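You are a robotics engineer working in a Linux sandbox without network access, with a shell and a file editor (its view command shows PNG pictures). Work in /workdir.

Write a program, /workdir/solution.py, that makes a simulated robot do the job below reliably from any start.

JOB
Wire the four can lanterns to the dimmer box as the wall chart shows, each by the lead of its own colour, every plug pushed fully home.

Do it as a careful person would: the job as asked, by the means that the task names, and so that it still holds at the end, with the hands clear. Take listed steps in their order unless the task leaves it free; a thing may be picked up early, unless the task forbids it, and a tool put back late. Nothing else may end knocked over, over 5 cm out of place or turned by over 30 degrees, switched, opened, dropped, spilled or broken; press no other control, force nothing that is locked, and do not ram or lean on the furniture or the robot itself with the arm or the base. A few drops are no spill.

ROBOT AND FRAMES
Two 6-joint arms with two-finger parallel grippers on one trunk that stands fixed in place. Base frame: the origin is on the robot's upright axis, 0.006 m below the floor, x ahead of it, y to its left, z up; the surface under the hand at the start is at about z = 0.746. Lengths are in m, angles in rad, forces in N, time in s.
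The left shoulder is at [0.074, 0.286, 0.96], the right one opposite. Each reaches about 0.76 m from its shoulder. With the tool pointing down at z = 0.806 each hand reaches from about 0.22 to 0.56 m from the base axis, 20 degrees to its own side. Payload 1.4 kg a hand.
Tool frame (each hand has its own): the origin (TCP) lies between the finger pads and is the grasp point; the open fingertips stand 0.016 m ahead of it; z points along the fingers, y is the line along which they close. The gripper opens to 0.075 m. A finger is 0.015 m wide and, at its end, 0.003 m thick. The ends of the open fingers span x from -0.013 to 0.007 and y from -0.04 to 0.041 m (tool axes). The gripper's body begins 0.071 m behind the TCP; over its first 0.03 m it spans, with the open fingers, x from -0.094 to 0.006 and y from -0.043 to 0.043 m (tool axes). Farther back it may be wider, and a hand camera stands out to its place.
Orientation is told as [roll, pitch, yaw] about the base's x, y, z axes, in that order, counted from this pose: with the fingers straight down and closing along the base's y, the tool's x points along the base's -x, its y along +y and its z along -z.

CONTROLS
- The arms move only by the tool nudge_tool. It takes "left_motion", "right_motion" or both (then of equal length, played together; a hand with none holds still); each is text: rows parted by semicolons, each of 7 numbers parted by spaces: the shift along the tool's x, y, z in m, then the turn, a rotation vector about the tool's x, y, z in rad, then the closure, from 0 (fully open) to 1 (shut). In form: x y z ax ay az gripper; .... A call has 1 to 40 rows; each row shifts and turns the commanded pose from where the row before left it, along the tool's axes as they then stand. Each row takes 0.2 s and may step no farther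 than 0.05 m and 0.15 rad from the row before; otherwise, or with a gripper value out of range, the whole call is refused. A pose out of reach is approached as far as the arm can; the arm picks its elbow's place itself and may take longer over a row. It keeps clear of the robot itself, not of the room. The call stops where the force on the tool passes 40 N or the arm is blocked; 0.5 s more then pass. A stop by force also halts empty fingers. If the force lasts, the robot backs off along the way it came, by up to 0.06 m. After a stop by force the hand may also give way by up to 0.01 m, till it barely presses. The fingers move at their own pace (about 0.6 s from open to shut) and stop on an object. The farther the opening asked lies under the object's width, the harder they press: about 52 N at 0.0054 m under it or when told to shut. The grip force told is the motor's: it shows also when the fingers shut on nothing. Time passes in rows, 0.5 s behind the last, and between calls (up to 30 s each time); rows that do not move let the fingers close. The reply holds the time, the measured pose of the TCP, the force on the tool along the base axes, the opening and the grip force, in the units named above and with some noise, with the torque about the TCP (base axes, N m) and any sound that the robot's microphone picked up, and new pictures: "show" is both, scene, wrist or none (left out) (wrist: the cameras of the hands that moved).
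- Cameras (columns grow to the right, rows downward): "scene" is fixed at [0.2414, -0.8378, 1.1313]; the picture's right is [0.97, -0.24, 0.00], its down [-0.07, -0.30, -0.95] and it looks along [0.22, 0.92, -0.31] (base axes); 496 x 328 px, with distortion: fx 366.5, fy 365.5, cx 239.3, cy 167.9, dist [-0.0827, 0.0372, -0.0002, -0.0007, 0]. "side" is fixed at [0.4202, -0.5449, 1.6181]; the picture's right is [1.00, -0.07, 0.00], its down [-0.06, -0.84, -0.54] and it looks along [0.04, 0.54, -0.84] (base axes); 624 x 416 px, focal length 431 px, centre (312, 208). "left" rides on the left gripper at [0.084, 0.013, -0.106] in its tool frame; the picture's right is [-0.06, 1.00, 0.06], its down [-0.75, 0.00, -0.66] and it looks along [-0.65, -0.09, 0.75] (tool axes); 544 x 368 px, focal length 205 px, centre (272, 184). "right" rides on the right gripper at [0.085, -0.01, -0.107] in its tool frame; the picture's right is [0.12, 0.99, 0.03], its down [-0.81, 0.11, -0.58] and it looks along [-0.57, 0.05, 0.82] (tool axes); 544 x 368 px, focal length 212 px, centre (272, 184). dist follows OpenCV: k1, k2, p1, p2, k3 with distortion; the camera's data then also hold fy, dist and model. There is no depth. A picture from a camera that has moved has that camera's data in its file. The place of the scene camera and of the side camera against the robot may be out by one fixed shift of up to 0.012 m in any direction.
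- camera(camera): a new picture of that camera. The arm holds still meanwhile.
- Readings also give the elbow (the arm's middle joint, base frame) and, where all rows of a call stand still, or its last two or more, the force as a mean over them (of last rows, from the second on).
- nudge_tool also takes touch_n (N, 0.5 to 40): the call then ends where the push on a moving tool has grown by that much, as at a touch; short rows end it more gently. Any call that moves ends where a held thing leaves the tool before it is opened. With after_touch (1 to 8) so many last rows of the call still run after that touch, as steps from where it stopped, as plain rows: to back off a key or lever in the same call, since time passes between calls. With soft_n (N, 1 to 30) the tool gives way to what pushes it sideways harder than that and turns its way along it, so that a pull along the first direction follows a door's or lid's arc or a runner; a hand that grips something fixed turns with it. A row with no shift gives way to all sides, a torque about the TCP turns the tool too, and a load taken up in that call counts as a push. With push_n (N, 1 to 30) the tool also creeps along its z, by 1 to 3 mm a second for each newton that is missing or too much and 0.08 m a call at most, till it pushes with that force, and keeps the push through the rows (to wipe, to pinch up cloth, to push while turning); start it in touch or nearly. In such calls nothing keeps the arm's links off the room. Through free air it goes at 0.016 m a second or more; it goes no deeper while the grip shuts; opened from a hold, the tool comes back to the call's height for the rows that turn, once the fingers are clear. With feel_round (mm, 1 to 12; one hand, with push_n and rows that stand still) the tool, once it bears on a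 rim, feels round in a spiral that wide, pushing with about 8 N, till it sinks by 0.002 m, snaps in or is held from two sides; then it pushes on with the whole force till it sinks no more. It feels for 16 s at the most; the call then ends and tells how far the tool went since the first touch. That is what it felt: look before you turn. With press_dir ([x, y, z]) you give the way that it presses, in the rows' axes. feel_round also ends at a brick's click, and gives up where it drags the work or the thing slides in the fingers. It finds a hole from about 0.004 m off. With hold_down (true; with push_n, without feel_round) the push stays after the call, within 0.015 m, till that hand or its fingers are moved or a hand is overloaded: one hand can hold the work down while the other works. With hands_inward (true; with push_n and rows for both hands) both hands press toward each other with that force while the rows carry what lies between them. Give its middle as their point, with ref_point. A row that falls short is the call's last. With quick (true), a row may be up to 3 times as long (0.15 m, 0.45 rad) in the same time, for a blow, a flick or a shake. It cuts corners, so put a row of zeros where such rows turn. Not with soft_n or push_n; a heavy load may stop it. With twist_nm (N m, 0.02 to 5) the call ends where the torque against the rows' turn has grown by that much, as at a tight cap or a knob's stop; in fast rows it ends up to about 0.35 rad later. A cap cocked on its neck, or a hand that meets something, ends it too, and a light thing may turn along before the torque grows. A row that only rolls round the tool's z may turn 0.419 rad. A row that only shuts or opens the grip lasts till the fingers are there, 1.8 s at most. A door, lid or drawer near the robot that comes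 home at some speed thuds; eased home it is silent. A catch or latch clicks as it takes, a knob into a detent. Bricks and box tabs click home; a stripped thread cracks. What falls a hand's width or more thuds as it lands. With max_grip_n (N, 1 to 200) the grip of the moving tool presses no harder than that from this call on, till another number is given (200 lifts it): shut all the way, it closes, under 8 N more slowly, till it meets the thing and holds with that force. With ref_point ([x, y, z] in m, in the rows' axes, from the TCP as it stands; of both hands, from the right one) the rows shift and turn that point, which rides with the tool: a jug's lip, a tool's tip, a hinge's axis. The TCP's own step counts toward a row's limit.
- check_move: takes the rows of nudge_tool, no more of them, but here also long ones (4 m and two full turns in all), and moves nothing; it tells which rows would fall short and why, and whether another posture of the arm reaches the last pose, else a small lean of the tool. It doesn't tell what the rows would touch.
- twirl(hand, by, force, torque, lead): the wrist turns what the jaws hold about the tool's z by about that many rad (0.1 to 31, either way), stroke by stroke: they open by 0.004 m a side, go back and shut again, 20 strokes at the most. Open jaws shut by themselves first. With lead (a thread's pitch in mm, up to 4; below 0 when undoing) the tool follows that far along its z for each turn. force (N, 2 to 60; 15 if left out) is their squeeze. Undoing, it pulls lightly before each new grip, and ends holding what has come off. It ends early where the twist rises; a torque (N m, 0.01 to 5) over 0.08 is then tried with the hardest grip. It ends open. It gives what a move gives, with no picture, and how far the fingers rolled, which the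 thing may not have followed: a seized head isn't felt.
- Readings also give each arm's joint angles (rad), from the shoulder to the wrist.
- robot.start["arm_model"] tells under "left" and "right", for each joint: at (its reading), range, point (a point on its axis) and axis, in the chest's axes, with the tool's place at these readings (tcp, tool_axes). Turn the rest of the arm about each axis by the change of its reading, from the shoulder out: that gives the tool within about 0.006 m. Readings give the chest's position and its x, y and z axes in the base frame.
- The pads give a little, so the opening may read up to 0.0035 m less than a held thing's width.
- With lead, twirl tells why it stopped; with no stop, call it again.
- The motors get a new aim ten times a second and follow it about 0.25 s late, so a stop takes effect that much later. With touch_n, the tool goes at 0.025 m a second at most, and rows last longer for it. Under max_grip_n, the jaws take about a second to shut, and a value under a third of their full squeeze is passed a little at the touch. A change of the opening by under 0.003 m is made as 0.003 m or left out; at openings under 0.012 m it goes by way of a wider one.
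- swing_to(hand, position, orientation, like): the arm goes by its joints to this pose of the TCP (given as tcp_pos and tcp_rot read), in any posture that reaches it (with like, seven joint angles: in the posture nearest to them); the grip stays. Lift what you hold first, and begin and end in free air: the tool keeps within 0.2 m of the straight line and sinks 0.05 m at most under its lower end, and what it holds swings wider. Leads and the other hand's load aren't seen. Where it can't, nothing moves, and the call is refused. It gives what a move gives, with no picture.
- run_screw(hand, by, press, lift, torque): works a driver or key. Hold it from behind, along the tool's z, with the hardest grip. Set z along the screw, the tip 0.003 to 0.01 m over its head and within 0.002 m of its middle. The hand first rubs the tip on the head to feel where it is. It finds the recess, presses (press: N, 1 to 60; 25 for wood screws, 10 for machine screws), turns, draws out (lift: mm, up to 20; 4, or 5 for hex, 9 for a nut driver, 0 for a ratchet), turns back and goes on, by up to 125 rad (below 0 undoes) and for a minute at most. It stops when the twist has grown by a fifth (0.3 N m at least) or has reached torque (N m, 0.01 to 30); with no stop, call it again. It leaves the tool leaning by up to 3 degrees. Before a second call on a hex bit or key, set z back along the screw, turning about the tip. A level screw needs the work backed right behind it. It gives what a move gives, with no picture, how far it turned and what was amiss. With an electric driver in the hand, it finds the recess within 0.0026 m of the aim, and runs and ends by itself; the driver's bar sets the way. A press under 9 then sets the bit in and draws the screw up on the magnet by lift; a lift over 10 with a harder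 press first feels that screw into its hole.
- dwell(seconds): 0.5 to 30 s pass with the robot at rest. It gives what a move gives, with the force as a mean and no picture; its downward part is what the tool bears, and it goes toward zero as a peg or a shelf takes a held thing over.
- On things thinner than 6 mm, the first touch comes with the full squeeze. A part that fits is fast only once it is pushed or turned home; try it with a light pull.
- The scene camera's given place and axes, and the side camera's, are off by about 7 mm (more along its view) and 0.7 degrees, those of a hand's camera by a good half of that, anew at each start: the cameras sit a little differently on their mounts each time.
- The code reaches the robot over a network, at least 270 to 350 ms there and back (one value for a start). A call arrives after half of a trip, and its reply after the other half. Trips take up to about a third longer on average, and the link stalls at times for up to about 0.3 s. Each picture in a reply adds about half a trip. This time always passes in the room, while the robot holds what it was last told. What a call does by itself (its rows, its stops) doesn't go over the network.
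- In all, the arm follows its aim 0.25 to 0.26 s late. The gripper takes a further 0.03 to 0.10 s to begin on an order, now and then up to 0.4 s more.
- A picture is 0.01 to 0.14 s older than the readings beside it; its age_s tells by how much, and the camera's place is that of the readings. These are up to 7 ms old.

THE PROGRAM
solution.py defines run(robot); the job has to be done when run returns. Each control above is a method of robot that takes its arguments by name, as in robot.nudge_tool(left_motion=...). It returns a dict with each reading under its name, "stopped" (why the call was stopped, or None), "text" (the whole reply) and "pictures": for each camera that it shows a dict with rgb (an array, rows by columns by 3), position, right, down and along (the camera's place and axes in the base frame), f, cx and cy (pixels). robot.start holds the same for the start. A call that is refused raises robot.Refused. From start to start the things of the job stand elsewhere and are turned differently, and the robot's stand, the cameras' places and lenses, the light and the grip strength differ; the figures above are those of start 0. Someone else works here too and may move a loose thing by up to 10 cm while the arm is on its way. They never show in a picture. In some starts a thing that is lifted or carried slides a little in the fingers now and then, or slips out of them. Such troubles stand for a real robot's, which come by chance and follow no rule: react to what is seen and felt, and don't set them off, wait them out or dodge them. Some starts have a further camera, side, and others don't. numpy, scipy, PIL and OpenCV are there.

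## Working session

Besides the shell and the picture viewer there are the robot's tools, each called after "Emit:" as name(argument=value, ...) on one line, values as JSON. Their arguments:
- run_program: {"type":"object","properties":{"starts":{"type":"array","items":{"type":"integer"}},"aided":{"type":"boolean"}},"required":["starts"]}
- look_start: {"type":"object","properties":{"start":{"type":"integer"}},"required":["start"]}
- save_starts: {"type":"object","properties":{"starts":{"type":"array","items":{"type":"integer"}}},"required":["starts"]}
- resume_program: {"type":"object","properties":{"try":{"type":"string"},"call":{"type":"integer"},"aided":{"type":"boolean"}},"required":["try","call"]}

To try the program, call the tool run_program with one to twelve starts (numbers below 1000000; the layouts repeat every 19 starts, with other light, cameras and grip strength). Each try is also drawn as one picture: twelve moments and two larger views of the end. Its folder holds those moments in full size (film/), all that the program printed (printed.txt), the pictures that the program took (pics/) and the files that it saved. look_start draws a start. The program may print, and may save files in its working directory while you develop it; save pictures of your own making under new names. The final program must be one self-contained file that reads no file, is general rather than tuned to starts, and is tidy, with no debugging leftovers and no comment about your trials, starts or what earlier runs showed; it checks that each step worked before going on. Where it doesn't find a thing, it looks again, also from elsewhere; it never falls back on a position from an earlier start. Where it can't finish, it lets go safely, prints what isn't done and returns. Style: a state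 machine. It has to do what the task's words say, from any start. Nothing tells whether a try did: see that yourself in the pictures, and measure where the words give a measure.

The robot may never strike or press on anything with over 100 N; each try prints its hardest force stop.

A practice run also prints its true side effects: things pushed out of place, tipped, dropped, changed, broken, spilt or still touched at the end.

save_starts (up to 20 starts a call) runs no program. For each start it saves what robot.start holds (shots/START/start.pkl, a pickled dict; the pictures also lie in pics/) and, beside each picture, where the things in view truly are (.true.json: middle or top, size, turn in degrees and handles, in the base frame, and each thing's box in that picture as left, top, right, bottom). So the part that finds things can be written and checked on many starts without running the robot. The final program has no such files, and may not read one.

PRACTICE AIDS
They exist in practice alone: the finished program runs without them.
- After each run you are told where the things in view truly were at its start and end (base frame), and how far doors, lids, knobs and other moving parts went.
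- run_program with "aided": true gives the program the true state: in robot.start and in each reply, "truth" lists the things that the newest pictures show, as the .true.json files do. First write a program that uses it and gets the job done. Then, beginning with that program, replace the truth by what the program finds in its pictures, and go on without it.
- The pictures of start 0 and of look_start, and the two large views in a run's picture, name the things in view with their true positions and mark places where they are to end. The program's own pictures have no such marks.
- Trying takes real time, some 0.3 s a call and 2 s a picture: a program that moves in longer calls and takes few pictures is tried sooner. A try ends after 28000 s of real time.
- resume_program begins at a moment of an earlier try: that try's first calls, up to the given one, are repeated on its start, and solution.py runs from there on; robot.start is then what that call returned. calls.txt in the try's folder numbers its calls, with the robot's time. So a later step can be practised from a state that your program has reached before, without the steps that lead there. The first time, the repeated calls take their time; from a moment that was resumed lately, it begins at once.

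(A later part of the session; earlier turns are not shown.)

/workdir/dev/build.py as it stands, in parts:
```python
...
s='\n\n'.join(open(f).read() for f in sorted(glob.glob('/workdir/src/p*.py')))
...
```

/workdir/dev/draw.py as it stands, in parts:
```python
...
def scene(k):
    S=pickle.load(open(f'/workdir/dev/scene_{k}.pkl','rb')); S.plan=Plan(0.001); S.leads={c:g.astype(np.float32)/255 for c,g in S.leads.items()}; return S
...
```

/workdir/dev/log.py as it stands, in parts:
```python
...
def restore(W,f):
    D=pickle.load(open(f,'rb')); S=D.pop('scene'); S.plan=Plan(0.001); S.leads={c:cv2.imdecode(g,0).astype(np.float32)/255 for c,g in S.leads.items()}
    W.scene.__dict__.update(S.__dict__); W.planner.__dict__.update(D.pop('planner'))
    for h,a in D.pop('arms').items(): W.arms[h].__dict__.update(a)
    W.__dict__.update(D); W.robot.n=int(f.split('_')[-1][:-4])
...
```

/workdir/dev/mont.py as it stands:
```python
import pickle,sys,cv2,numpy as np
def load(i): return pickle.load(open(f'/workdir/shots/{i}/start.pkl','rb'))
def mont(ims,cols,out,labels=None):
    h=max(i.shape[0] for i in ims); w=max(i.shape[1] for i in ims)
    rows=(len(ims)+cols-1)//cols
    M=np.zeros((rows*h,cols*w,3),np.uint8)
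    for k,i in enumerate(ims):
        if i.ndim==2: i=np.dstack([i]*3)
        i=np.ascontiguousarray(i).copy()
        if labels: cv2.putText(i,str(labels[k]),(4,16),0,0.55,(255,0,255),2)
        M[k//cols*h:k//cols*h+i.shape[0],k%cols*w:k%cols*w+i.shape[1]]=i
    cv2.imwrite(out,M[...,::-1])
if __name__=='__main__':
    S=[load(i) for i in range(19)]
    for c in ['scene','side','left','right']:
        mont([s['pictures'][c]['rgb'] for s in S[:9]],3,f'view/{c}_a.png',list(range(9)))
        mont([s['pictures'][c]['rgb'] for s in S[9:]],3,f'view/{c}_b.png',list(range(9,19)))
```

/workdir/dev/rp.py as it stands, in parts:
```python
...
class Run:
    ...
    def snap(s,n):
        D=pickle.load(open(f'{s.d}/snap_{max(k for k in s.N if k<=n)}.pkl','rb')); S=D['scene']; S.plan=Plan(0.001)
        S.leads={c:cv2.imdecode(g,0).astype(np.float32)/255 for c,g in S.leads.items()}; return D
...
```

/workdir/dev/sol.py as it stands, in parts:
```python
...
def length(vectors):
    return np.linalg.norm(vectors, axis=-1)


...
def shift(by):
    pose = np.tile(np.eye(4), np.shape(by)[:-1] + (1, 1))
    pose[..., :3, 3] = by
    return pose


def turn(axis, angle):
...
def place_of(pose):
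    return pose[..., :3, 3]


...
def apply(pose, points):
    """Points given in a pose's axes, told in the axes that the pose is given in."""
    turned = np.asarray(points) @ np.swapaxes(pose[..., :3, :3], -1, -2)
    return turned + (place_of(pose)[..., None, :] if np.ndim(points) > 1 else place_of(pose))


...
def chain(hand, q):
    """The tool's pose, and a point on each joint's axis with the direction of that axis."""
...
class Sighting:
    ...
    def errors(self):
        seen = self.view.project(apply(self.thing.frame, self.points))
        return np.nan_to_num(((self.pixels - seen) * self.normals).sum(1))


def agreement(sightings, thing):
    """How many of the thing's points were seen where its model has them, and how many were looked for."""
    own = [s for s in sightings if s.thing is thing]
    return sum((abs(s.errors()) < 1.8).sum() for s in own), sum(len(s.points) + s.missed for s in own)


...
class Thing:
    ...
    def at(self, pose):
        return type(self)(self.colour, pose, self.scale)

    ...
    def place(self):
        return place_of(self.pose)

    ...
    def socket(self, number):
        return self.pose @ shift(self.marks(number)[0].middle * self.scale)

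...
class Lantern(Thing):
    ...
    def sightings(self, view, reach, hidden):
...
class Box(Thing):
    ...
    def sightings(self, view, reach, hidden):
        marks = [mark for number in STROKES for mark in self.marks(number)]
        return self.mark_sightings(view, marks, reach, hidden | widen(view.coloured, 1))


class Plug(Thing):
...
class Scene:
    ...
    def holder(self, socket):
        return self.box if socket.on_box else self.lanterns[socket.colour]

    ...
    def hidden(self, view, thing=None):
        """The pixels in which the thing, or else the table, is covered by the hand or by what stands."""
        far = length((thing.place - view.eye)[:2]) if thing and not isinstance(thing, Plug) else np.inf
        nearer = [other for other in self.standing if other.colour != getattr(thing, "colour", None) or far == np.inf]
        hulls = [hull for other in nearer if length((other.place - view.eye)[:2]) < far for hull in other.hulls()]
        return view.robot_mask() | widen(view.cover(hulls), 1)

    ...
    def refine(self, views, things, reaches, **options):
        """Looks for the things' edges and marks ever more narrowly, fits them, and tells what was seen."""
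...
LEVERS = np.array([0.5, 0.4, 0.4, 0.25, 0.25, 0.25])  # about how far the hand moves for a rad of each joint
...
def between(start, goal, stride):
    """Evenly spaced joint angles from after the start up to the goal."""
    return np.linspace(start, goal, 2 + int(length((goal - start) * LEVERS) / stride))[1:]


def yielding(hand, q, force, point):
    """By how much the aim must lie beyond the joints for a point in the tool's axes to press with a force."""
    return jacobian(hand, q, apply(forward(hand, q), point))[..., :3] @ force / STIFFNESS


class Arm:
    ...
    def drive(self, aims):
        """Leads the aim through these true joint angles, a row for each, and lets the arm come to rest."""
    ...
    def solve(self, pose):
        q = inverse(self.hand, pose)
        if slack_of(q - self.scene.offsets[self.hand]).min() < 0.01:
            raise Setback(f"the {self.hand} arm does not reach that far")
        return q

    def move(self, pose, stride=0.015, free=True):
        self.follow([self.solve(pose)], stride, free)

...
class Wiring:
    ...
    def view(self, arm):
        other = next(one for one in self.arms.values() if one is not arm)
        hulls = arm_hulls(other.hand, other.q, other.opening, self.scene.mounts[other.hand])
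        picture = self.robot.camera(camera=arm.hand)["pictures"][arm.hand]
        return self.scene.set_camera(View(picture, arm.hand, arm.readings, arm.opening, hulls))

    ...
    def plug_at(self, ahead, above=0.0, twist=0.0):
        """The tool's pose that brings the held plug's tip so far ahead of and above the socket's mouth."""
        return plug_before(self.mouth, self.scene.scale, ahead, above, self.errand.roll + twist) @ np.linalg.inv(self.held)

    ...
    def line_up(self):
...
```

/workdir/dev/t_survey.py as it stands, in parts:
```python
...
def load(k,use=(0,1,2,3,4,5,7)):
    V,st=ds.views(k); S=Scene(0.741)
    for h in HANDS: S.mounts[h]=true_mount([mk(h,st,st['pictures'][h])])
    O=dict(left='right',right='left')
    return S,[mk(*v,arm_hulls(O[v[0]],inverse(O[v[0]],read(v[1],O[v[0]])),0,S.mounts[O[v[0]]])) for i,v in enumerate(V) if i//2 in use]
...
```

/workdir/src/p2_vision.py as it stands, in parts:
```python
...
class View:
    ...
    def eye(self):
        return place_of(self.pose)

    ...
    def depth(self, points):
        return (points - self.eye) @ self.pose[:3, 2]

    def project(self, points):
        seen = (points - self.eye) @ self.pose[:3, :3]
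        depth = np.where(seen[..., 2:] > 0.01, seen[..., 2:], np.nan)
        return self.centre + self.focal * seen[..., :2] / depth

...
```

```bash
cd /workdir && for r in 025_start15 025_start14; do echo == $r; grep -v -E '\] t[0-9]+ r[0-9]+ (pick|let_go|look|lay|recover|choose)' runs/$r/out.txt | cut -c1-200; done
```

```text
== 025_start15
[0] t0 r0 survey
[38] t79 r92 read_chart
[[0.21, 0.86, 0.44, 0.0], [0.07, 0.0, 0.02, 0.83], [0.39, 0.0, 0.02, 0.13], [0.04, 0.19, 0.41, 0.01]]
The chart shows {'red': 2, 'yellow': 4, 'green': 1, 'blue': 3}
    left yellow Plug [ 399.7 -262.4] -71 -> ('yellow', True) cost 0.52 lean 0.78 hd -0 roll 0.0 open 0.032
    held [52] [-8.6  0.   0.6] [0.  1.2 0. ] w 0.0107
[52] t128 r143 line_up
    update ['yellow [-5.3 -0.8  0. ] 2'] []
    held [54] [-8.7  0.  -2.2] [0.  3.5 0. ] w 0.0107
    mouth [ 0.3  1.7 -0.7] [ 423.3 -110.2  774.6] -9.1 tip [-30.5   3.9  38.2]
    held [56] [-8.7  0.  -2. ] [0.  3.5 0. ] w 0.0107
    mouth [ 0.3  1.7 -0.7] [ 422.6 -110.9  773.9] -8.9 tip [-21.4   2.6  16.5]
    held [59] [-8.7  0.  -1.6] [0.  2.3 0. ] w 0.0107
    mouth [ 0.3  1.7 -0.7] [ 426.9 -108.8  773.7] -7.9 tip [-15.    0.4  -3.5]
[62] t147 r201 push_home
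    tip [-8.9 -1.7  0.7]
    tip [ 3.1 -2.3  0.3]
   push 7 touch 3.1 in 4.2 tip [ 7.3 -0.9  1.8] snap False F [-4.8 -3.3  3.4]
   push 10 touch 3.1 in 8.8 tip [12.  -1.3  1.1] snap False F [-5.8 -4.7  4.3]
   push 13 touch 3.1 in 24.5 tip [27.6 -5.2  0.8] snap False F [-4.8 -5.9  2.7]
PUSH_HOME: the plug did not go home
   ! 71 left hand out of reach, approached as far as the arm can: row 1 (row 1: the arm is stretched; short by 0.0 m and 0.052 rad)
LET_GO: the left arm stopped: it could not go that far
    update ['yellow [7.5 2.5 0.3] -2', 'box [-8.2  2.7 -0.1] -10'] []
    left yellow Plug [417.9 157.3] 36 -> ('yellow', False) cost 0.48 lean 0.78 hd -0 roll 0.0 open 0.032
    held [94] [ 0.8  0.  -0.8] [0.  1.2 0. ] w 0.0107
[94] t232 r345 line_up
    held [96] [ 0.9  0.  -0.4] [0.  1.2 0. ] w 0.0107
    mouth [ 0.   0.  -0.1] [496.7 101.4 772.5] -21.3 tip [-34.   -4.7  43.5]
    held [98] [ 0.8  0.  -2.2] [0.  0.7 0. ] w 0.0107
    mouth [-0.1 -0.2 -0.2] [494.5 102.6 771.5] -21.8 tip [-16.4  -2.8  19.7]
    update ['red [-5.4 -2.2  0.1] 1'] []
    held [101] [ 0.8  0.  -0.6] [0.  1.8 0. ] w 0.0107
    mouth [-0.1 -0.2 -0.2] [494.3 102.9 771.2] -21.9 tip [-6.5 -0.8  1.8]
[102] t247 r377 push_home
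    tip [-9.1  0.7 -0.2]
    tip [ 5.8  0.3 -0.7]
   push 7 touch 5.8 in 3.2 tip [9.  0.6 0.6] snap False F [-4.9 -0.2  1. ]
   ! 105 heard: snap
   push 10 touch 5.8 in 6.7 tip [12.5  0.5  0.9] snap True F [-7.7  0.   1.4]
   push 13 touch 5.8 in 8.4 tip [14.2  0.8  0.8] snap True F [-13.1  -0.3   7.3]
    update ['red [ 5.5  2.7 -0.1] -2'] []
    right yellow Plug [ 396.9 -238.9] -66 -> ('yellow', True) cost 0.51 lean 0.78 hd -0 roll 0.0 open 0.032
    held [127] [ 0.6  0.  -0.6] [0.  1.3 0. ] w 0.0107
[127] t305 r453 line_up
    update ['yellow [-2.8 -0.3  0.3] 3'] []
    held [129] [ 0.6  0.  -1. ] [0.  1.9 0. ] w 0.0107
    mouth [ 0.7  2.1 -0.1] [408.2 -92.5 771.8] -18.1 tip [-28.   -1.1  46.9]
    held [131] [ 0.6  0.  -0.6] [0.  0.7 0. ] w 0.0107
    mouth [ 0.7  2.1 -0.1] [408.9 -95.5 770.9] -18.1 tip [-23.9  -1.   18.7]
    held [134] [ 0.6  0.  -0. ] [ 0.  -0.4  0. ] w 0.0107
    mouth [ 0.7  2.1 -0.1] [409.5 -95.1 770.7] -18.0 tip [-8.5 -5.  -1.4]
[135] t320 r486 push_home
    tip [-6.5 -0.3  0.2]
    tip [ 1.6 -4.3 -4.3]
   push 7 touch 1.6 in 9.7 tip [11.3 -5.7  1.8] snap False F [-3.6 -3.1 -3. ]
   push 10 touch 1.6 in 21.3 tip [22.9 -9.4  1.8] snap False F [-4.6 -2.7 -1.7]
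PUSH_HOME: the plug did not go home
[140] t336 r531 finish
pending [Socket(colour='red', on_box=False), Socket(colour='red', on_box=True), Socket(colour='yellow', on_box=True), Socket(colour='green', on_box=False), Socket(colour='green', on_box=True), Socket(
== 025_start14
[0] t0 r0 survey
[38] t75 r87 read_chart
[[0.3, 0.77, 0.4, 0.0], [0.18, 0.0, 0.05, 0.84], [0.41, 0.0, 0.01, 0.14], [0.14, 0.15, 0.34, 0.07]]
The chart shows {'red': 2, 'yellow': 4, 'green': 1, 'blue': 3}
    right yellow Plug [414.  104.5] 87 -> ('yellow', False) cost 0.39 lean 0.78 hd -0 roll 0.25 open 0.032
    held [52] [-1.   0.  -0.2] [0.  0.4 0. ] w 0.0114
[52] t122 r134 line_up
    held [54] [-1.   0.  -0.2] [0.  0.4 0. ] w 0.0114
    mouth [-0.  -0.  -0.1] [501.  116.1 787. ] -6.9 tip [-29.7  -3.4  40.4]
    held [56] [-1.   0.  -0.4] [0.  0.4 0. ] w 0.0114
    mouth [-0.  -0.  -0.1] [503.2 114.7 787.9] -7.2 tip [-24.5  -1.2  14.4]
    update ['red [-4.3 -3.   0.1] 3'] []
    held [59] [-1.   0.  -0.4] [0.  0.4 0. ] w 0.0114
    mouth [-0.  -0.  -0.1] [501.2 115.5 786.3] -7.0 tip [-5.2 -2.7  0. ]
[62] t139 r183 push_home
    tip [-6.8 -0.1 -0.3]
    tip [ 4.  -2.7 -3.7]
   push 7 touch 4.0 in 11.5 tip [ 15.6 -30.4 -25.7] snap False F [-5.  -2.6 -1.5]
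   push 10 touch 4.0 in 44.5 tip [ 48.6 -47.6 -23.9] snap False F [-2.7 -2.5 -2. ]
PUSH_HOME: the plug did not go home
    update ['yellow [29.9  2.8  0.1] 15'] ['yellow']
    left yellow Plug [416.2 117. ] 52 -> ('yellow', False) cost 0.38 lean 0.78 hd -0 roll 0.0 open 0.032
    held [103] [0.2 0.  0.2] [0.  1.7 0. ] w 0.0114
[103] t241 r338 line_up
    held [105] [0.2 0.  0.2] [0.  1.1 0. ] w 0.0114
    mouth [ 0.  -0.  -0.1] [529.7 105.6 786. ] 8.3 tip [-34.1   1.4  41.4]
    held [107] [0.2 0.  0. ] [0.  1.1 0. ] w 0.0114
    mouth [ 0.  -0.3 -0.2] [526.6 105.6 784.6] 8.0 tip [-16.4  -1.6  18.9]
    held [110] [0.2 0.  0. ] [0.  1.7 0. ] w 0.0114
    mouth [ 0.  -0.3 -0.2] [526.7 105.6 784.5] 8.0 tip [-11.    2.8  -3.4]
[113] t256 r377 push_home
    tip [-6.1 -0.6  0.4]
    tip [ 6.8  1.3 -0.6]
   push 7 touch 6.8 in 9.0 tip [15.8  0.7  0.6] snap False F [-1.2 -1.8 -3. ]
   push 10 touch 6.8 in 16.1 tip [22.9  0.8  0.3] snap False F [-3.6 -1.8  0.1]
PUSH_HOME: the plug did not go home
    update ['yellow [-11.1   0.2  -0.1] -1'] []
    right green Plug [248.7 199.4] 80 -> ('green', True) cost 0.60 lean 0.78 hd -0 roll 0.0 open 0.032
    held [140] [-3.6  0.  -0.8] [ 0.  -0.3  0. ] w 0.0114
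[140] t319 r482 line_up
    held [142] [-3.6  0.  -1.4] [0.  0.8 0. ] w 0.0114
    mouth [-0.1  0.1  0.1] [468.  -66.5 782. ] 42.1 tip [-33.7   0.7  48.9]
    held [144] [-3.6  0.  -1. ] [0.  0.2 0. ] w 0.0114
    mouth [-0.1  0.1  0.1] [466.9 -64.4 781.9] 42.0 tip [-25.5  -1.9  12.5]
    held [147] [-3.6  0.  -1.2] [0.  0.2 0. ] w 0.0114
    mouth [-0.1  0.1  0.1] [467.3 -64.2 782. ] 41.8 tip [-9.2 -0.3  0. ]
[147] t332 r512 push_home
    tip [-9.2 -0.3  0. ]
    tip [ 4.5 -0.6 -0.4]
   ! 149 heard: snap
   push 7 touch 4.5 in 7.5 tip [12.  -0.   1.3] snap True F [ 0.1 -0.6 -3.2]
   push 10 touch 4.5 in 8.1 tip [12.6  0.4  0.9] snap True F [-9.3 -0.8  3. ]
    right green Plug [ 289.1 -241.4] -48 -> ('green', False) cost 0.59 lean 0.78 hd -0 roll 0.0 open 0.032
   ! 165 right hand out of reach, approached as far as the arm can: row 32 (row 32: the arm would meet the robot's body; short by 0.003 m and 0.0 rad)
PICK: the right arm stopped: it could not go that far
[165] t378 r567 finish
pending [Socket(colour='red', on_box=False), Socket(colour='red', on_box=True), Socket(colour='yellow', on_box=False), Socket(colour='yellow', on_box=True), Socket(colour='green', on_box=False), Socke
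```

```bash
cd /workdir && ls runs | tr '\n' ' ' && ls dev | tr '\n' ' ' && python3 -c "
import json,glob
f=sorted(glob.glob('shots/14/**/*.true.json',recursive=True))
print(f)
for t in json.load(open(f[-1])) if isinstance(json.load(open(f[-1])),list) else json.load(open(f[-1])).items(): print(str(t)[:260])
" | head -40; tail -30 runs/025_start14/printed.txt | cut -c1-300; ls runs/025_start14 | tr '\n' ' '
```

```text
002_start4 003_start11 006_start11 007_start11 008_start11 009_start11 010_start11 011_start11 012_start11 013_start11 014_start11 015_start11 016_start11 017_start11 018_start11 019_start11 020_start11 021_start11 022_start190 022_start191 022_start192 022_start193 022_start194 022_start195 022_start196 022_start197 022_start198 022_start199 023_start200 023_start201 023_start202 023_start203 023_start204 023_start205 023_start206 023_start207 023_start208 024_start13 024_start9 025_start13 025_start14 025_start15 025_start9 NOTES.md __pycache__ build.py draw.py ds.py fit0.pkl fit0.py fit1.py fit2.py kin.py last.sh layouts.py log.py mont.py mp.py ov.py pz.py resume.pkl rp.py scene_0.pkl scene_1.pkl scene_10.pkl scene_11.pkl scene_12.pkl scene_13.pkl scene_14.pkl scene_15.pkl scene_16.pkl scene_17.pkl scene_18.pkl scene_2.pkl scene_3.pkl scene_4.pkl scene_5.pkl scene_6.pkl scene_7.pkl scene_8.pkl scene_9.pkl sol.py t1.py t_chart.py t_chart2.py t_col.py t_hand.py t_mv.py t_plan.py t_survey.py t_tex.py t_tip.py t_y.py t_y2.py tex_front.png tex_lan.png tex_top.png truth.py truth_0.json truth_1.json truth_10.json truth_11.json truth_12.json truth_13.json truth_14.json truth_15.json truth_16.json truth_17.json truth_18.json truth_2.json truth_3.json truth_4.json truth_5.json truth_6.json truth_7.json truth_8.json truth_9.json xl.py zoom.py ['shots/14/pics/000_left.true.json',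 'shots/14/pics/000_right.true.json', 'shots/14/pics/000_scene.true.json', 'shots/14/pics/000_side.true.json']
('time_s', 0.0)
('things', [{'name': 'green lead', 'centre': [0.239, -0.019, 0.744], 'corners': [[0.294, -0.207, 0.747], [0.294, -0.207, 0.747], [0.252, 0.176, 0.747], [0.252, 0.176, 0.747]], 'top_z': 0.747, 'box': [198, 178, 257, 277]}, {'name': 'green plug', 'centre': [0.25
seated 1 errands 4 setbacks 3
calls.txt film film.png moves.pkl out.txt pics printed.txt snap_103.pkl snap_122.pkl snap_132.pkl snap_140.pkl snap_153.pkl snap_163.pkl snap_165.pkl snap_44.pkl snap_52.pkl snap_71.pkl snap_95.pkl solution.py 
```

```bash
cd /workdir && cat dev/rp.py dev/pz.py dev/build.py dev/t_plan.py dev/draw.py; grep -l "truth" dev/*.py
```

```text
"""replay helpers: views and snapshots of a run"""
from sol import *
import glob,json,pickle
from mont import mont
np.set_printoptions(precision=1,suppress=True,linewidth=200)
class Run:
    def __init__(s,name):
        s.d=d=glob.glob('/workdir/runs/'+name)[0]
        C=[int(l.split()[0]) for l in open(d+'/calls.txt') if 'camera' in l and l[0].isdigit()]
        F=sorted([f for f in glob.glob(d+'/pics/*.png') if '/000_' not in f],key=lambda f:int(f.split('/')[-1].split('_')[0]))
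        s.M=dict(zip(C[::-1],F[::-1])); s.N=sorted(int(f.split('_')[-1][:-4]) for f in glob.glob(d+'/snap_*.pkl'))
    def snap(s,n):
        D=pickle.load(open(f'{s.d}/snap_{max(k for k in s.N if k<=n)}.pkl','rb')); S=D['scene']; S.plan=Plan(0.001)
        S.leads={c:cv2.imdecode(g,0).astype(np.float32)/255 for c,g in S.leads.items()}; return D
    def view(s,n,S=None,opening=0.011):
        f=s.M[n]; h=f.split('_')[-1][:-4]; J=json.load(open(f[:-4]+'.json')); J['rgb']=cv2.imread(f)[...,::-1]
        if not hasattr(s,'mv'): s.mv=pickle.load(open(s.d+'/moves.pkl','rb'))
        q={m[0]:m[4] for m in s.mv if m[1]<=n}; o=[x for x in HANDS if x!=h][0]
        v=View(J,h,q[h],opening,arm_hulls(o,q[o]+S.offsets[o],0.02,S.mounts[o]) if S and o in q else [])
        return S.set_camera(v) if S else v
def overlay(v,things,z=6,w=30,c=None,pts=()):
    c=np.round(v.project(apply(v.tool,0.012*Z)) if c is None else c).astype(int); lo=c-w
    im=cv2.resize(np.clip(v.image,0,255).astype(np.uint8)[lo[1]:lo[1]+2*w,lo[0]:lo[0]+2*w],None,fx=z,fy=z,interpolation=cv2.INTER_CUBIC)
    px=lambda p:tuple(np.round((p-lo+.5)*z-.5).astype(int).tolist())
    for t in things:
        C=np.array(list(itertools.product((-1,1),repeat=3)))
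        for a,b in itertools.combinations(C,2):
            if (a!=b).sum()==1: cv2.line(im,*[px(v.project(apply(t.frame,x*Plug.HALF))) for x in (a,b)],(255,0,255),1,cv2.LINE_AA)
        cv2.circle(im,px(v.project(apply(t.frame,Plug.TIP*X))),3,(0,255,255),-1)
    for p in pts: cv2.circle(im,px(p),2,(255,255,255),-1)
    return im[::-1,::-1]
"""pz.py run zoom(0=full) call numbers... -> view/a.png"""
import sys,glob,cv2
sys.path.insert(0,'/workdir/dev')
from mont import mont
d=glob.glob('/workdir/runs/'+sys.argv[1])[0]; z=float(sys.argv[2]); ims=[];L=[]
C=[int(l.split()[0]) for l in open(d+'/calls.txt') if 'camera' in l and l[0].isdigit()]
F=sorted([f for f in glob.glob(d+'/pics/*.png') if '/000_' not in f],key=lambda f:int(f.split('/')[-1].split('_')[0]))
M=dict(zip(C[::-1],F[::-1]))
for n in sys.argv[3:]:
    n=min(M,key=lambda c:abs(c-int(n)))
    for f in [M[n]]:
        im=cv2.imread(f)[...,::-1]
        if 'left' in f or 'right' in f: im=im[::-1,::-1]
        if z: w=int(180/z); im=cv2.resize(im[205-w:205+w,268-w:268+w],None,fx=z,fy=z,interpolation=cv2.INTER_CUBIC)
        ims.append(im);L.append(n)
mont(ims,min(len(ims),4 if z else 3),'/workdir/view/a.png',L)
"""concatenate src/p*.py -> dev/sol.py (importable); with an argument also -> solution.py (+ that dev tail file)"""
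import glob,sys
s='\n\n'.join(open(f).read() for f in sorted(glob.glob('/workdir/src/p*.py')))
open('/workdir/dev/sol.py','w').write(s)
if len(sys.argv)>1:
    open('/workdir/solution.py','w').write(s+''.join('\n\n'+open('/workdir/dev/'+a).read() for a in sys.argv[1:] if a!='final'))
print(s.count('\n'),'lines')
import os; os.environ['OMP_NUM_THREADS']='1'; os.environ['OPENBLAS_NUM_THREADS']='1'
from draw import *
import time,sys
def one(k):
    S=scene(k); S.chart=CH; P=Planner(S); o=f'{k:2d} '
    t=time.time()
    for s in SOCKETS:
        o+=s.colour[0]+'LB'[s.on_box]+':'+'/'.join('%.1f'%min(P.entry(s,h,plug_grip(l))[0] for l in PLUG_LEANS) for h in HANDS).replace('inf',' - ')+' '
    o+='| '
    for p in S.plugs:
        E=P.pluggings(p); c=min([e.cost for e in E],default=9)
        o+=p.colour[0]+'%.1f'%c
        if c>1.5:
            e=P.staging(p); o+='(%s)'%('%.1f'%e.cost if e else 'X')
        o+=' '
    return o+f't {time.time()-t:.0f}'
from multiprocessing import Pool
for o in Pool(2).imap(one,[int(a) for a in sys.argv[1:]] or range(19)): print(o,flush=True)
from sol import *
import pickle
from mont import mont
COL=dict(red=(220,30,30),yellow=(220,190,0),green=(0,150,0),blue=(30,60,230),box=(90,90,90))
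CH=dict(red=2,yellow=4,green=1,blue=3)
def scene(k):
    S=pickle.load(open(f'/workdir/dev/scene_{k}.pkl','rb')); S.plan=Plan(0.001); S.leads={c:g.astype(np.float32)/255 for c,g in S.leads.items()}; return S
def draw(S,z=0.5,extra=()):
    im=np.full(S.plan.spots.shape[:2]+(3,),255,np.float32)
    for c,g in S.leads.items():
        g=np.clip(g*1.5,0,1)[...,None]; im=im*(1-g)+g*COL[c]
    im=np.ascontiguousarray(im.astype(np.uint8))
    px=lambda p:tuple(np.round((np.array(p[:2])-Plan.LOW)/0.001).astype(int)[::-1].tolist())
    for x in np.arange(0.1,0.8,0.1): cv2.line(im,px((x,-.6)),px((x,.6)),(220,220,220))
    for y in np.arange(-0.5,0.51,0.1): cv2.line(im,px((0,y)),px((1,y)),(220,220,220) if abs(y)>.01 else (120,120,120))
    for t in S.standing:
        dx,dy=t.SOLIDS[0][:2]
        cv2.polylines(im,[np.array([px(apply(t.frame,(dx*i,dy*j,0))) for i,j in[(1,1),(1,-1),(-1,-1),(-1,1)]])],True,COL[t.colour],3,cv2.LINE_AA)
        for c in (CH if t is S.box else [t.colour]):
            s=t.socket(CH[c]); cv2.line(im,px(place_of(s)),px(apply(s,-0.012*X)),COL[c],6,cv2.LINE_AA)
    for p in S.plugs: cv2.arrowedLine(im,px(apply(p.frame,-0.02*X)),px(apply(p.frame,0.035*X)),(0,0,0),2,cv2.LINE_AA,tipLength=.3)
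    for pts,c in extra:
        for p in pts: cv2.circle(im,px(p),2,c,-1)
    return cv2.resize(im[::-1,::-1][:,70:-70],None,fx=z,fy=z,interpolation=cv2.INTER_AREA)
if __name__=='__main__':
    mont([draw(scene(k)) for k in range(9)],3,'/workdir/view/a.png',list(range(9)))
    mont([draw(scene(k)) for k in range(9,19)],3,'/workdir/view/b.png',list(range(9,19)))
dev/ds.py
dev/fit0.py
dev/log.py
dev/ov.py
dev/sol.py
dev/t_col.py
dev/t_survey.py
dev/t_tex.py
dev/t_y.py
dev/t_y2.py
dev/truth.py
dev/xl.py
```

```bash
cd /workdir && python3 -c "
import json,glob
J=json.load(open('shots/14/pics/000_side.true.json'))
print(J.keys())
for t in J['things']:
    if 'green' in t['name'] or not any(c in t['name'] for c in ('red','yellow','blue')): print(str(t)[:420])
"; python3 dev/pz.py 025_start14 0 59 110 119; tail -60 dev/xl.py | cut -c1-220
```

```text
dict_keys(['time_s', 'things'])
{'name': 'green lead', 'centre': [0.239, -0.019, 0.744], 'corners': [[0.294, -0.207, 0.747], [0.294, -0.207, 0.747], [0.252, 0.176, 0.747], [0.252, 0.176, 0.747]], 'top_z': 0.747, 'box': [198, 178, 257, 277]}
{'name': 'green plug', 'centre': [0.257, 0.198, 0.748], 'size': [0.012, 0.012, 0.047], 'yaw': -139.0, 'tilt': 90, 'foot_top_z': [0.741, 0.754]}
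{'name': 'green plug', 'centre': [0.288, -0.228, 0.748], 'size': [0.012, 0.012, 0.047], 'yaw': -46.0, 'tilt': 90, 'foot_top_z': [0.741, 0.754], 'box': [252, 277, 259, 295]}
{'name': 'green can lantern', 'centre': [0.552, -0.281, 0.828], 'size': [0.086, 0.086, 0.173], 'yaw': -120.0, 'tilt': 0, 'foot_top_z': [0.741, 0.915], 'box': [356, 210, 403, 292]}
{'name': 'dimmer box', 'centre': [0.543, -0.083, 0.781], 'size': [0.169, 0.1, 0.08], 'yaw': -48.0, 'tilt': 0, 'foot_top_z': [0.741, 0.821], 'box': [305, 175, 387, 244]}
                if e[0]==h and e[1]=='cmd' and e[2]<=s.r['time_s']+0.3: s.cp,s.cR,s.g=e[3]
    def sync(s): s.cp,s.cR=s.p,s.R
    @property
    def q(s): return ik(s.h,s.p,s.R)
    @property
    def qc(s): return ik(s.h,s.cp,s.cR)
    def rows(s,rows,**k):
        r=Hand.rows(s,rows,**k)
        for x in rows: s.cp=s.cp+s.cR@x[:3]; s.cR=s.cR@ex(x[3:6])
        if 'now the measured' in r['text']: s.sync()
        LOG.append((s.h,'cmd',r['time_s'],(s.cp,s.cR,s.g)))
        return r
    def extra(s): return [l for l in Hand.extra(s) if 'mean force' not in l]
    def send(s,Q,hold=1,**k):
        rows=[];p,R=s.cp,s.cR
        for q in Q:
            p1,R1,_,_=fk(s.h,q)
            w=rv(R.T@R1); m=int(max(np.linalg.norm(p1-p)/0.049,np.linalg.norm(w)/0.149))+1
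            d=(p1-p)/m
            for i in range(m): rows.append([*(R.T@d),*(w/m),s.g]); R=R@ex(w/m)
            p,R=p1,R1
        rows+=[[0]*6+[s.g]]*hold
        for i in range(0,len(rows),40): r=s.rows(rows[i:i+40],**k)
        return r
    def move(s,p,R,g=None,step=0.03,astep=0.1,it=1,tol=0.0008,**k):
        if g is not None: s.g=g
        p=np.array(p,float)
        for t in range(it):
            p0,R0_=s.p,s.R; w=rv(R0_.T@R)
            if t and np.linalg.norm(p-p0)<tol and np.linalg.norm(w)<0.015: break
            n=int(max(np.linalg.norm(p-p0)/step,np.linalg.norm(w)/astep))+1
            qp=s.q; off=s.qc-qp; Q=[]
            for i in range(1,n+1):
                q=ik(s.h,p0+(p-p0)*i/n,R0_@ex(w*i/n))
                assert q is not None and (q>LO).all() and (q<HI).all(),('unreachable',q)
                d=q-qp; want=s.bias+np.sign(d)*s.b
                if t: want=np.where(np.sign(d)*(off-want)>0,off,want)
                off=np.where(abs(d)>0.0015,want,off); Q.append(q+off); qp=q
            r=s.send(Q,**k)
            if r['stopped']: break
        return s.r
    def say(s,t=''):
        print(t,s.h[0],'t',s.r['time_s'],'p',s.p,'rpy',s.r[s.h+'_tcp_rot'],'F',s.r.get(s.h+'_mean force',s.F),'w',s.r[s.h+'_width'],'gf',s.r[s.h+'_grip_force'],'dq',np.round((s.qc-s.q)*1000).astype(int))
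def plug(r,col,near):
    t=min(things(r,col+' plug'),key=lambda t:np.linalg.norm(np.array(t['centre'])-near)); p=np.array(t['centre'])
    L=things(r,col+' lead')[0]
    q=min([np.array(x) for x in L['corners']],key=lambda q:abs(np.linalg.norm(q-p)-.021))
    return p,(p-q)/np.linalg.norm(p-q),t
def quiet(f):
    def run(robot):
        import sys,traceback
        o=sys.stdout; sys.stdout=open('out.txt','w',buffering=1)
        try: f(robot)
        except Exception: traceback.print_exc(file=sys.stdout)
        finally: save(); sys.stdout=o
    return run
K=np.array([80,80,80,13,10,10.])
def force_q(H,q,F): return jac(H.h,q)[:3].T@F/K
def force_at(H,q,F,r):
    J=jac(H.h,q); return (J[:3].T@F+J[3:].T@np.cross(r,F))/K
```

View /workdir/runs/025_start14/film.png

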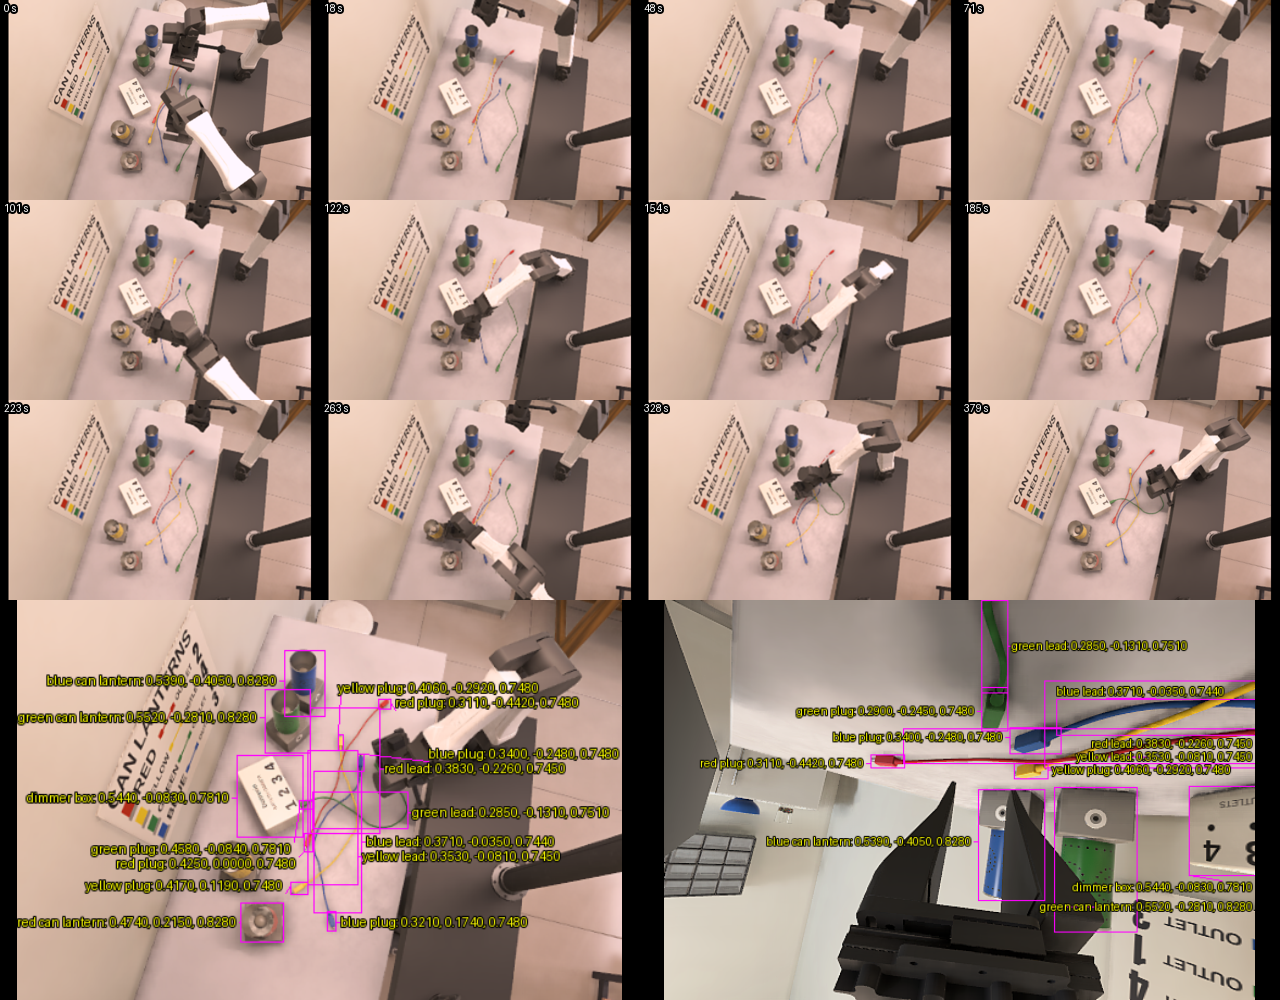

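```bash
cd /workdir/dev && cat > t_fr.py <<'E'
from sol import *
import pickle,glob
ims=[]
for d in sorted(glob.glob('/workdir/runs/025*')):
    M=pickle.load(open(d+'/moves.pkl','rb'))
    row=[]
    for j in range(6):
        im=np.full((200,200,3),255,np.uint8)
        for v in (-20,-10,0,10,20): cv2.line(im,(0,100-v*3),(200,100-v*3),(200,200,200))
        for h,n,q0,a0,q1,a1,rows,F in M:
            if abs(q1-q0)[j]<0.004 or abs(a1-q1).max()>0.035: continue
            T,piv,ax=chain(h,q1)
            pts=[(piv[1]+piv[2])/2,(piv[2]+piv[3])/2,piv[4],apply(T,(-.04,0,-.09))]; m=[1.4,1.0,.9,.9]
            first=[0,0,1,2,3,3][j]
            tau=sum(np.cross(p-piv[j],-9.8*k*Z)@ax[j] for p,k in list(zip(pts,m))[first:])
            x=abs(tau)/[1,14,10,2.2,1.5,.1][j] if j in(1,2,3,4) else n/250
            big=length((q1-q0)*LEVERS)>0.06
            cv2.circle(im,(int(x*190)+5,int(100-(a1-q1)[j]*3000)),2,(255,0,0) if h=='left' else (0,0,255),1 if big else -1)
        im[0]=0; im[:,0]=0
        row.append(im)
    ims.append(np.hstack(row))
cv2.imwrite('/workdir/view/a.png',np.vstack(ims))
E
python3 t_fr.py
```

```text
(no output)
```

View /workdir/view/a.png

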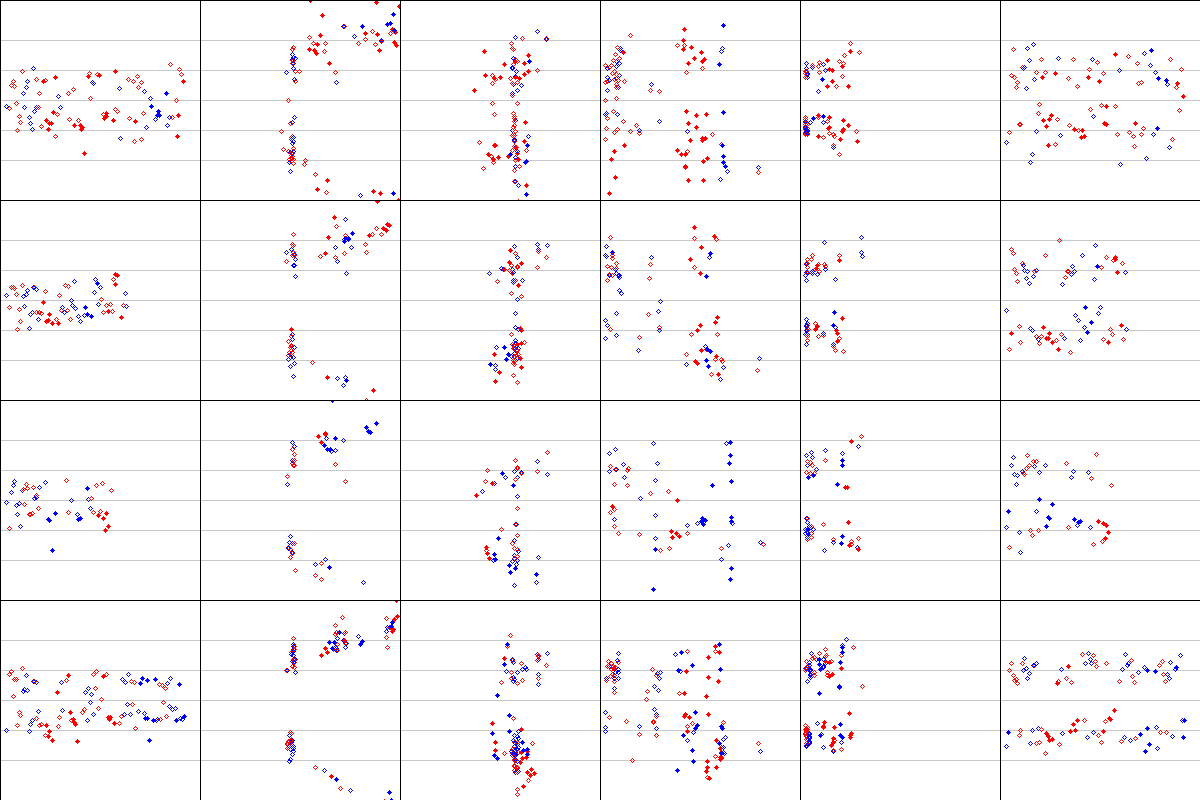

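```bash
cd /workdir/dev && cat > x1.py <<'E'
def tr(W,tag):
    arm=W.arm; v=W.view(arm); s=W.errand.socket; T=W.robot.truth
    T=T['things'] if isinstance(T,dict) else T
    H=[t for t in T if t['name']==('dimmer box' if s.on_box else s.colour+' can lantern')][0]
    P=min([t for t in T if t['name']==s.colour+' plug'],key=lambda t:length(np.subtract(t['centre'],place_of(W.mouth))))
    if not hasattr(W,'H0'): W.H0=H
    R=W.mouth[:3,:3]; dy=np.radians(H['yaw']-W.H0['yaw']); R1=turn('z',dy)[:3,:3]@R
    d=np.subtract(P['centre'],H['centre'])@R1
    d[0]+=((0.048 if s.on_box else 0.041)+0.0228)*W.scene.scale
    h=W.scene.holder(s); h2=h.at(h.pose); h2.known=h.pose
    sg=W.scene.refine([v],[h2],(0.012,0.006,0.003)); m=h2.socket(W.scene.chart[s.colour])
    print(tag,'read',apply(np.linalg.inv(W.mouth)@arm.tool,W.tip)*1000,'seen',apply(np.linalg.inv(m)@v.tool,W.tip)*1000,agreement(sg,h2)[0],f'true {d[0]*1000:.1f} tilt {P["tilt"]} holder',np.subtract(H['centre'],W.H0['centre'])@R*1000,round(np.degrees(dy)),H['tilt'],'F',arm.force@R,'SNAP'*arm.snapped)
def stage(W,F,D,twists,ff=0.7):
    arm=W.arm
    force=F*W.mouth[:3,0]-D*Z
    here=shift(apply(arm.tool,W.tip)-place_of(W.mouth)) if 0 else np.eye(4)
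    q=arm.solve(W.plug_at(W.depth(),0,np.array(twists)))
    aims=q+yielding(arm.hand,q,force,W.tip)
    dq=np.diff(np.vstack([q[:1],q]),axis=0)
    aims+=ff*arm.friction*np.clip(dq/0.01,-1,1)
    arm.drive([*between(arm.aim+W.scene.offsets[arm.hand],aims[0],0.015),*aims[1:]])
def body(W):
    restore(W,SNAP)
    W.line_up(); arm=W.arm; arm.snapped=False
    tr(W,'before')
    arm.move(shift(W.mouth[:3,0]*(0.005-W.depth()))@arm.tool,0.008,free=False); tr(W,'enter')
    stage(W,3,5,[0.]); tr(W,'probe')
    tw=A*np.sin(np.arange(0,NC*NP+1)*2*np.pi/NP)
    for F,D in SCHED:
        was=arm.snapped
        stage(W,F,D,tw); tr(W,f'{F} {D}')
        if was or W.depth()>0.025: break
E
cat > x1p.py <<'E'
SNAP='/workdir/runs/025_start14/snap_103.pkl'; A=0.15; NC=2; NP=8; SCHED=[(5,7),(7,9),(9,11),(11,14),(14,18),(17,22)]
E
cd .. && python3 dev/build.py log.py x1.py x1p.py
```

```text
1444 lines
```

Emit:
resume_program(try="025_start14", call=103, aided=true)

```text
start 14: the program ran to its end; ended at 291 s after 27 calls; force stops 0; side effects: yellow lead a is still touched; picture: runs/026_start14/film.png
truly, at the start (base frame, m): green lead middle [0.239, -0.019, 0.744]; green plug middle [0.257, 0.198, 0.748], turned -139.0 degrees; green plug middle [0.288, -0.228, 0.748], turned -46.0 degrees; red lead middle [0.377, -0.225, 0.744]; red plug middle [0.423, -0.001, 0.748], turned -98.0 degrees; red plug middle [0.311, -0.441, 0.748], turned -74.0 degrees; blue lead middle [0.371, -0.035, 0.744]; blue plug middle [0.321, 0.174, 0.748], turned -101.0 degrees; blue plug middle [0.34, -0.247, 0.748], turned -136.0 degrees; yellow lead middle [0.407, -0.13, 0.744]; yellow plug middle [0.419, 0.1, 0.748], turned -77.0 degrees; yellow plug middle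 [0.396, -0.36, 0.748], turned 108.0 degrees; green can lantern middle [0.552, -0.281, 0.828], turned -120.0 degrees; red can lantern middle [0.474, 0.215, 0.828], turned -74.0 degrees; dimmer box middle [0.543, -0.083, 0.781], turned -48.0 degrees; blue can lantern middle [0.539, -0.405, 0.828], turned -105.0 degrees
truly, at the end (base frame, m): green lead middle [0.239, -0.019, 0.744]; green plug middle [0.288, -0.228, 0.748], turned -46.0 degrees; red lead middle [0.383, -0.226, 0.745]; red plug middle [0.425, 0.0, 0.748], turned -7.0 degrees; red plug middle [0.311, -0.442, 0.748], turned 126.0 degrees; blue lead middle [0.371, -0.035, 0.744]; blue plug middle [0.321, 0.174, 0.748], turned -102.0 degrees; blue plug middle [0.34, -0.247, 0.748], turned -135.0 degrees; yellow lead middle [0.396, -0.059, 0.746]; yellow plug middle [0.483, 0.125, 0.749], turned 157.0 degrees; yellow plug middle [0.404, -0.286, 0.748], turned 96.0 degrees; red can lantern middle [0.474, 0.215, 0.828], turned -74.0 degrees; yellow can lantern middle [0.58, 0.104, 0.828], turned -83.0 degrees; dimmer box middle [0.543, -0.083, 0.781], turned -48.0 degrees; blue can lantern middle [0.539, -0.405, 0.828], turned -105.0 degrees; green can lantern middle [0.552, -0.281, 0.828], turned -120.0 degrees
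seated 0 errands 2 setbacks 1
```

```bash
cd /workdir && cut -c1-220 runs/026_start14/out.txt
```

```text
[103] t0 r0 line_up
    held [105] [0.2 0.  0.2] [0.  1.1 0. ] w 0.0114
    mouth [ 0. -0. -0.] [529.7 105.5 785.8] 8.2 tip [-34.    1.6  41.7]
    held [107] [0.2 0.  0. ] [0.  1.7 0. ] w 0.0114
    mouth [ 0.  -0.3 -0.2] [526.7 105.1 784.5] 7.4 tip [-16.8  -1.7  18.7]
    held [110] [0.2 0.  0. ] [0.  1.7 0. ] w 0.0114
    mouth [ 0.  -0.3 -0.2] [527.  105.7 783.2] 7.4 tip [-11.1   2.2  -3.5]
before read [-6.9 -0.7  0.1] seen [-6.8 -1.4  0.1] 0 true -16.9 tilt 89 holder [0. 0. 0.] 0 0 F [-4.  3.  2.] 
enter read [ 5.4 -0.3  0.4] seen [ 5.5 -1.   0.5] 0 true -4.7 tilt 89 holder [0. 0. 0.] 0 0 F [-4.6  2.8  1.6] 
probe read [ 2.7  4.3 -6.1] seen [ 2.6  3.9 -7.1] 1 true -7.2 tilt 88 holder [0. 0. 0.] 0 0 F [-3.   0.1  2.1] 
5 7 read [ -2.1   8.9 -18.3] seen [ -1.9   8.2 -18.2] 0 true -11.3 tilt 87 holder [0. 0. 0.] 0 0 F [-3.5  2.9  0.9] 
7 9 read [ -6.2  13.5 -19.8] seen [ -5.9  12.8 -19.8] 0 true -15.7 tilt 87 holder [0. 0. 0.] 0 0 F [-3.2  2.5  0.7] 
9 11 read [ -8.8  17.5 -23.2] seen [ -8.7  17.5 -24.6] 1 true -18.2 tilt 87 holder [0. 0. 0.] 0 0 F [-3.4  3.2  2.3] 
11 14 read [-15.3  23.4 -32.6] seen [-15.   22.9 -33.1] 1 true -24.6 tilt 86 holder [0. 0. 0.] 0 0 F [-2.2  2.8  1.9] 
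14 18 read [-19.7  29.5 -34.8] seen [-19.5  29.4 -36.1] 1 true -28.0 tilt 86 holder [0. 0. 0.] 0 0 F [-3.   2.7  3. ] 
17 22 read [-20.   30.6 -35.3] seen [-19.7  30.4 -36.2] 1 true -27.8 tilt 87 holder [0. 0. 0.] 0 0 F [-2.   2.2  4.4] 
```

```bash
cd /workdir/dev && cat >> rp.py <<'E'
def full(v,S,things=None,sight=(),z=1.0):
    im=np.ascontiguousarray(cv2.resize(np.clip(v.image,0,255).astype(np.uint8),None,fx=z,fy=z,interpolation=cv2.INTER_CUBIC))
    px=lambda p:tuple(np.round((np.nan_to_num(p,nan=-99).clip(-3000,3000)+.5)*z-.5).astype(int).tolist())
    C=np.array(list(itertools.product((-1,1),repeat=3)))
    for t in things or S.standing:
        dx,dy,_,lo,hi=t.SOLIDS[0]
        if isinstance(t,Plug): dx=Plug.HALF[0]
        for a,b in itertools.combinations(C,2):
            P=[v.project(apply(t.frame,x*(dx,dy,(hi-lo)/2)+(hi+lo)/2*Z)) for x in (a,b)]
            if (a!=b).sum()==1 and np.isfinite(P).all(): cv2.line(im,*map(px,P),(255,0,255),1,cv2.LINE_AA)
    for s in sight:
        if s.view is v:
            for p,e in zip(s.pixels,s.errors()): cv2.circle(im,px(p),2,(0,255,255) if abs(e)<1.8 else (255,0,0),-1)
    return im[::-1,::-1]
E
cat > t2.py <<'E'
from rp import *
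R=Run('025_start14'); print(R.N,sorted(R.M))
for n in R.N: S=R.snap(n)['scene']; print(n,[(t.colour,(t.place[:2]*1000).round(),round(np.degrees(t.heading))) for t in S.standing if t.colour in('yellow','red','box')],S.table)
S=R.snap(103)['scene']; ims=[]
L=[n for n in sorted(R.M) if 71<n<111][-12:]
L=[L[i] for i in (0,2,3,4,-4,-3,-2,-1)]
for n in L:
    v=R.view(n,S,0.011 if n>100 else 0.02); sg=[s for t in S.standing for s in t.sightings(v,0.01,S.hidden(v,t))]
    ims.append(full(v,S,sight=sg))
mont(ims[:2]+ims[-4:],3,'../view/a.png',L[:2]+L[-4:])
E
python3 t2.py
```

```text
[44, 52, 71, 95, 103, 122, 132, 140, 153, 163, 165] [3, 7, 10, 12, 14, 16, 18, 20, 22, 25, 27, 29, 31, 33, 35, 37, 40, 43, 47, 52, 54, 56, 59, 73, 75, 77, 79, 81, 83, 85, 88, 90, 92, 98, 103, 105, 107, 110, 124, 126, 128, 130, 135, 140, 142, 144, 147, 155, 157, 159, 161]
44 [('red', array([466., 220.]), 17), ('yellow', array([544., 107.]), -8), ('box', array([541., -75.]), 43)] 0.7433433472014479
52 [('red', array([465., 218.]), 17), ('yellow', array([544., 107.]), -7), ('box', array([541., -75.]), 43)] 0.7433433472014479
71 [('red', array([463., 218.]), 19), ('yellow', array([543., 108.]), -7), ('box', array([541., -75.]), 43)] 0.7433433472014479
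95 [('red', array([466., 220.]), 17), ('yellow', array([574., 112.]), 9), ('box', array([541., -76.]), 43)] 0.7433433472014479
103 [('red', array([465., 220.]), 16), ('yellow', array([571., 111.]), 8), ('box', array([541., -76.]), 43)] 0.7433433472014479
122 [('red', array([464., 221.]), 16), ('yellow', array([568., 112.]), 8), ('box', array([541., -76.]), 43)] 0.7433433472014479
132 [('red', array([465., 220.]), 17), ('yellow', array([557., 112.]), 7), ('box', array([540., -75.]), 43)] 0.7433433472014479
140 [('red', array([465., 220.]), 15), ('yellow', array([557., 112.]), 7), ('box', array([540., -75.]), 43)] 0.7433433472014479
153 [('red', array([464., 219.]), 17), ('yellow', array([556., 112.]), 6), ('box', array([542., -74.]), 42)] 0.7433433472014479
163 [('red', array([465., 220.]), 16), ('yellow', array([556., 111.]), 6), ('box', array([540., -76.]), 43)] 0.7433433472014479
165 [('red', array([465., 220.]), 16), ('yellow', array([556., 111.]), 6), ('box', array([540., -76.]), 43)] 0.7433433472014479
```

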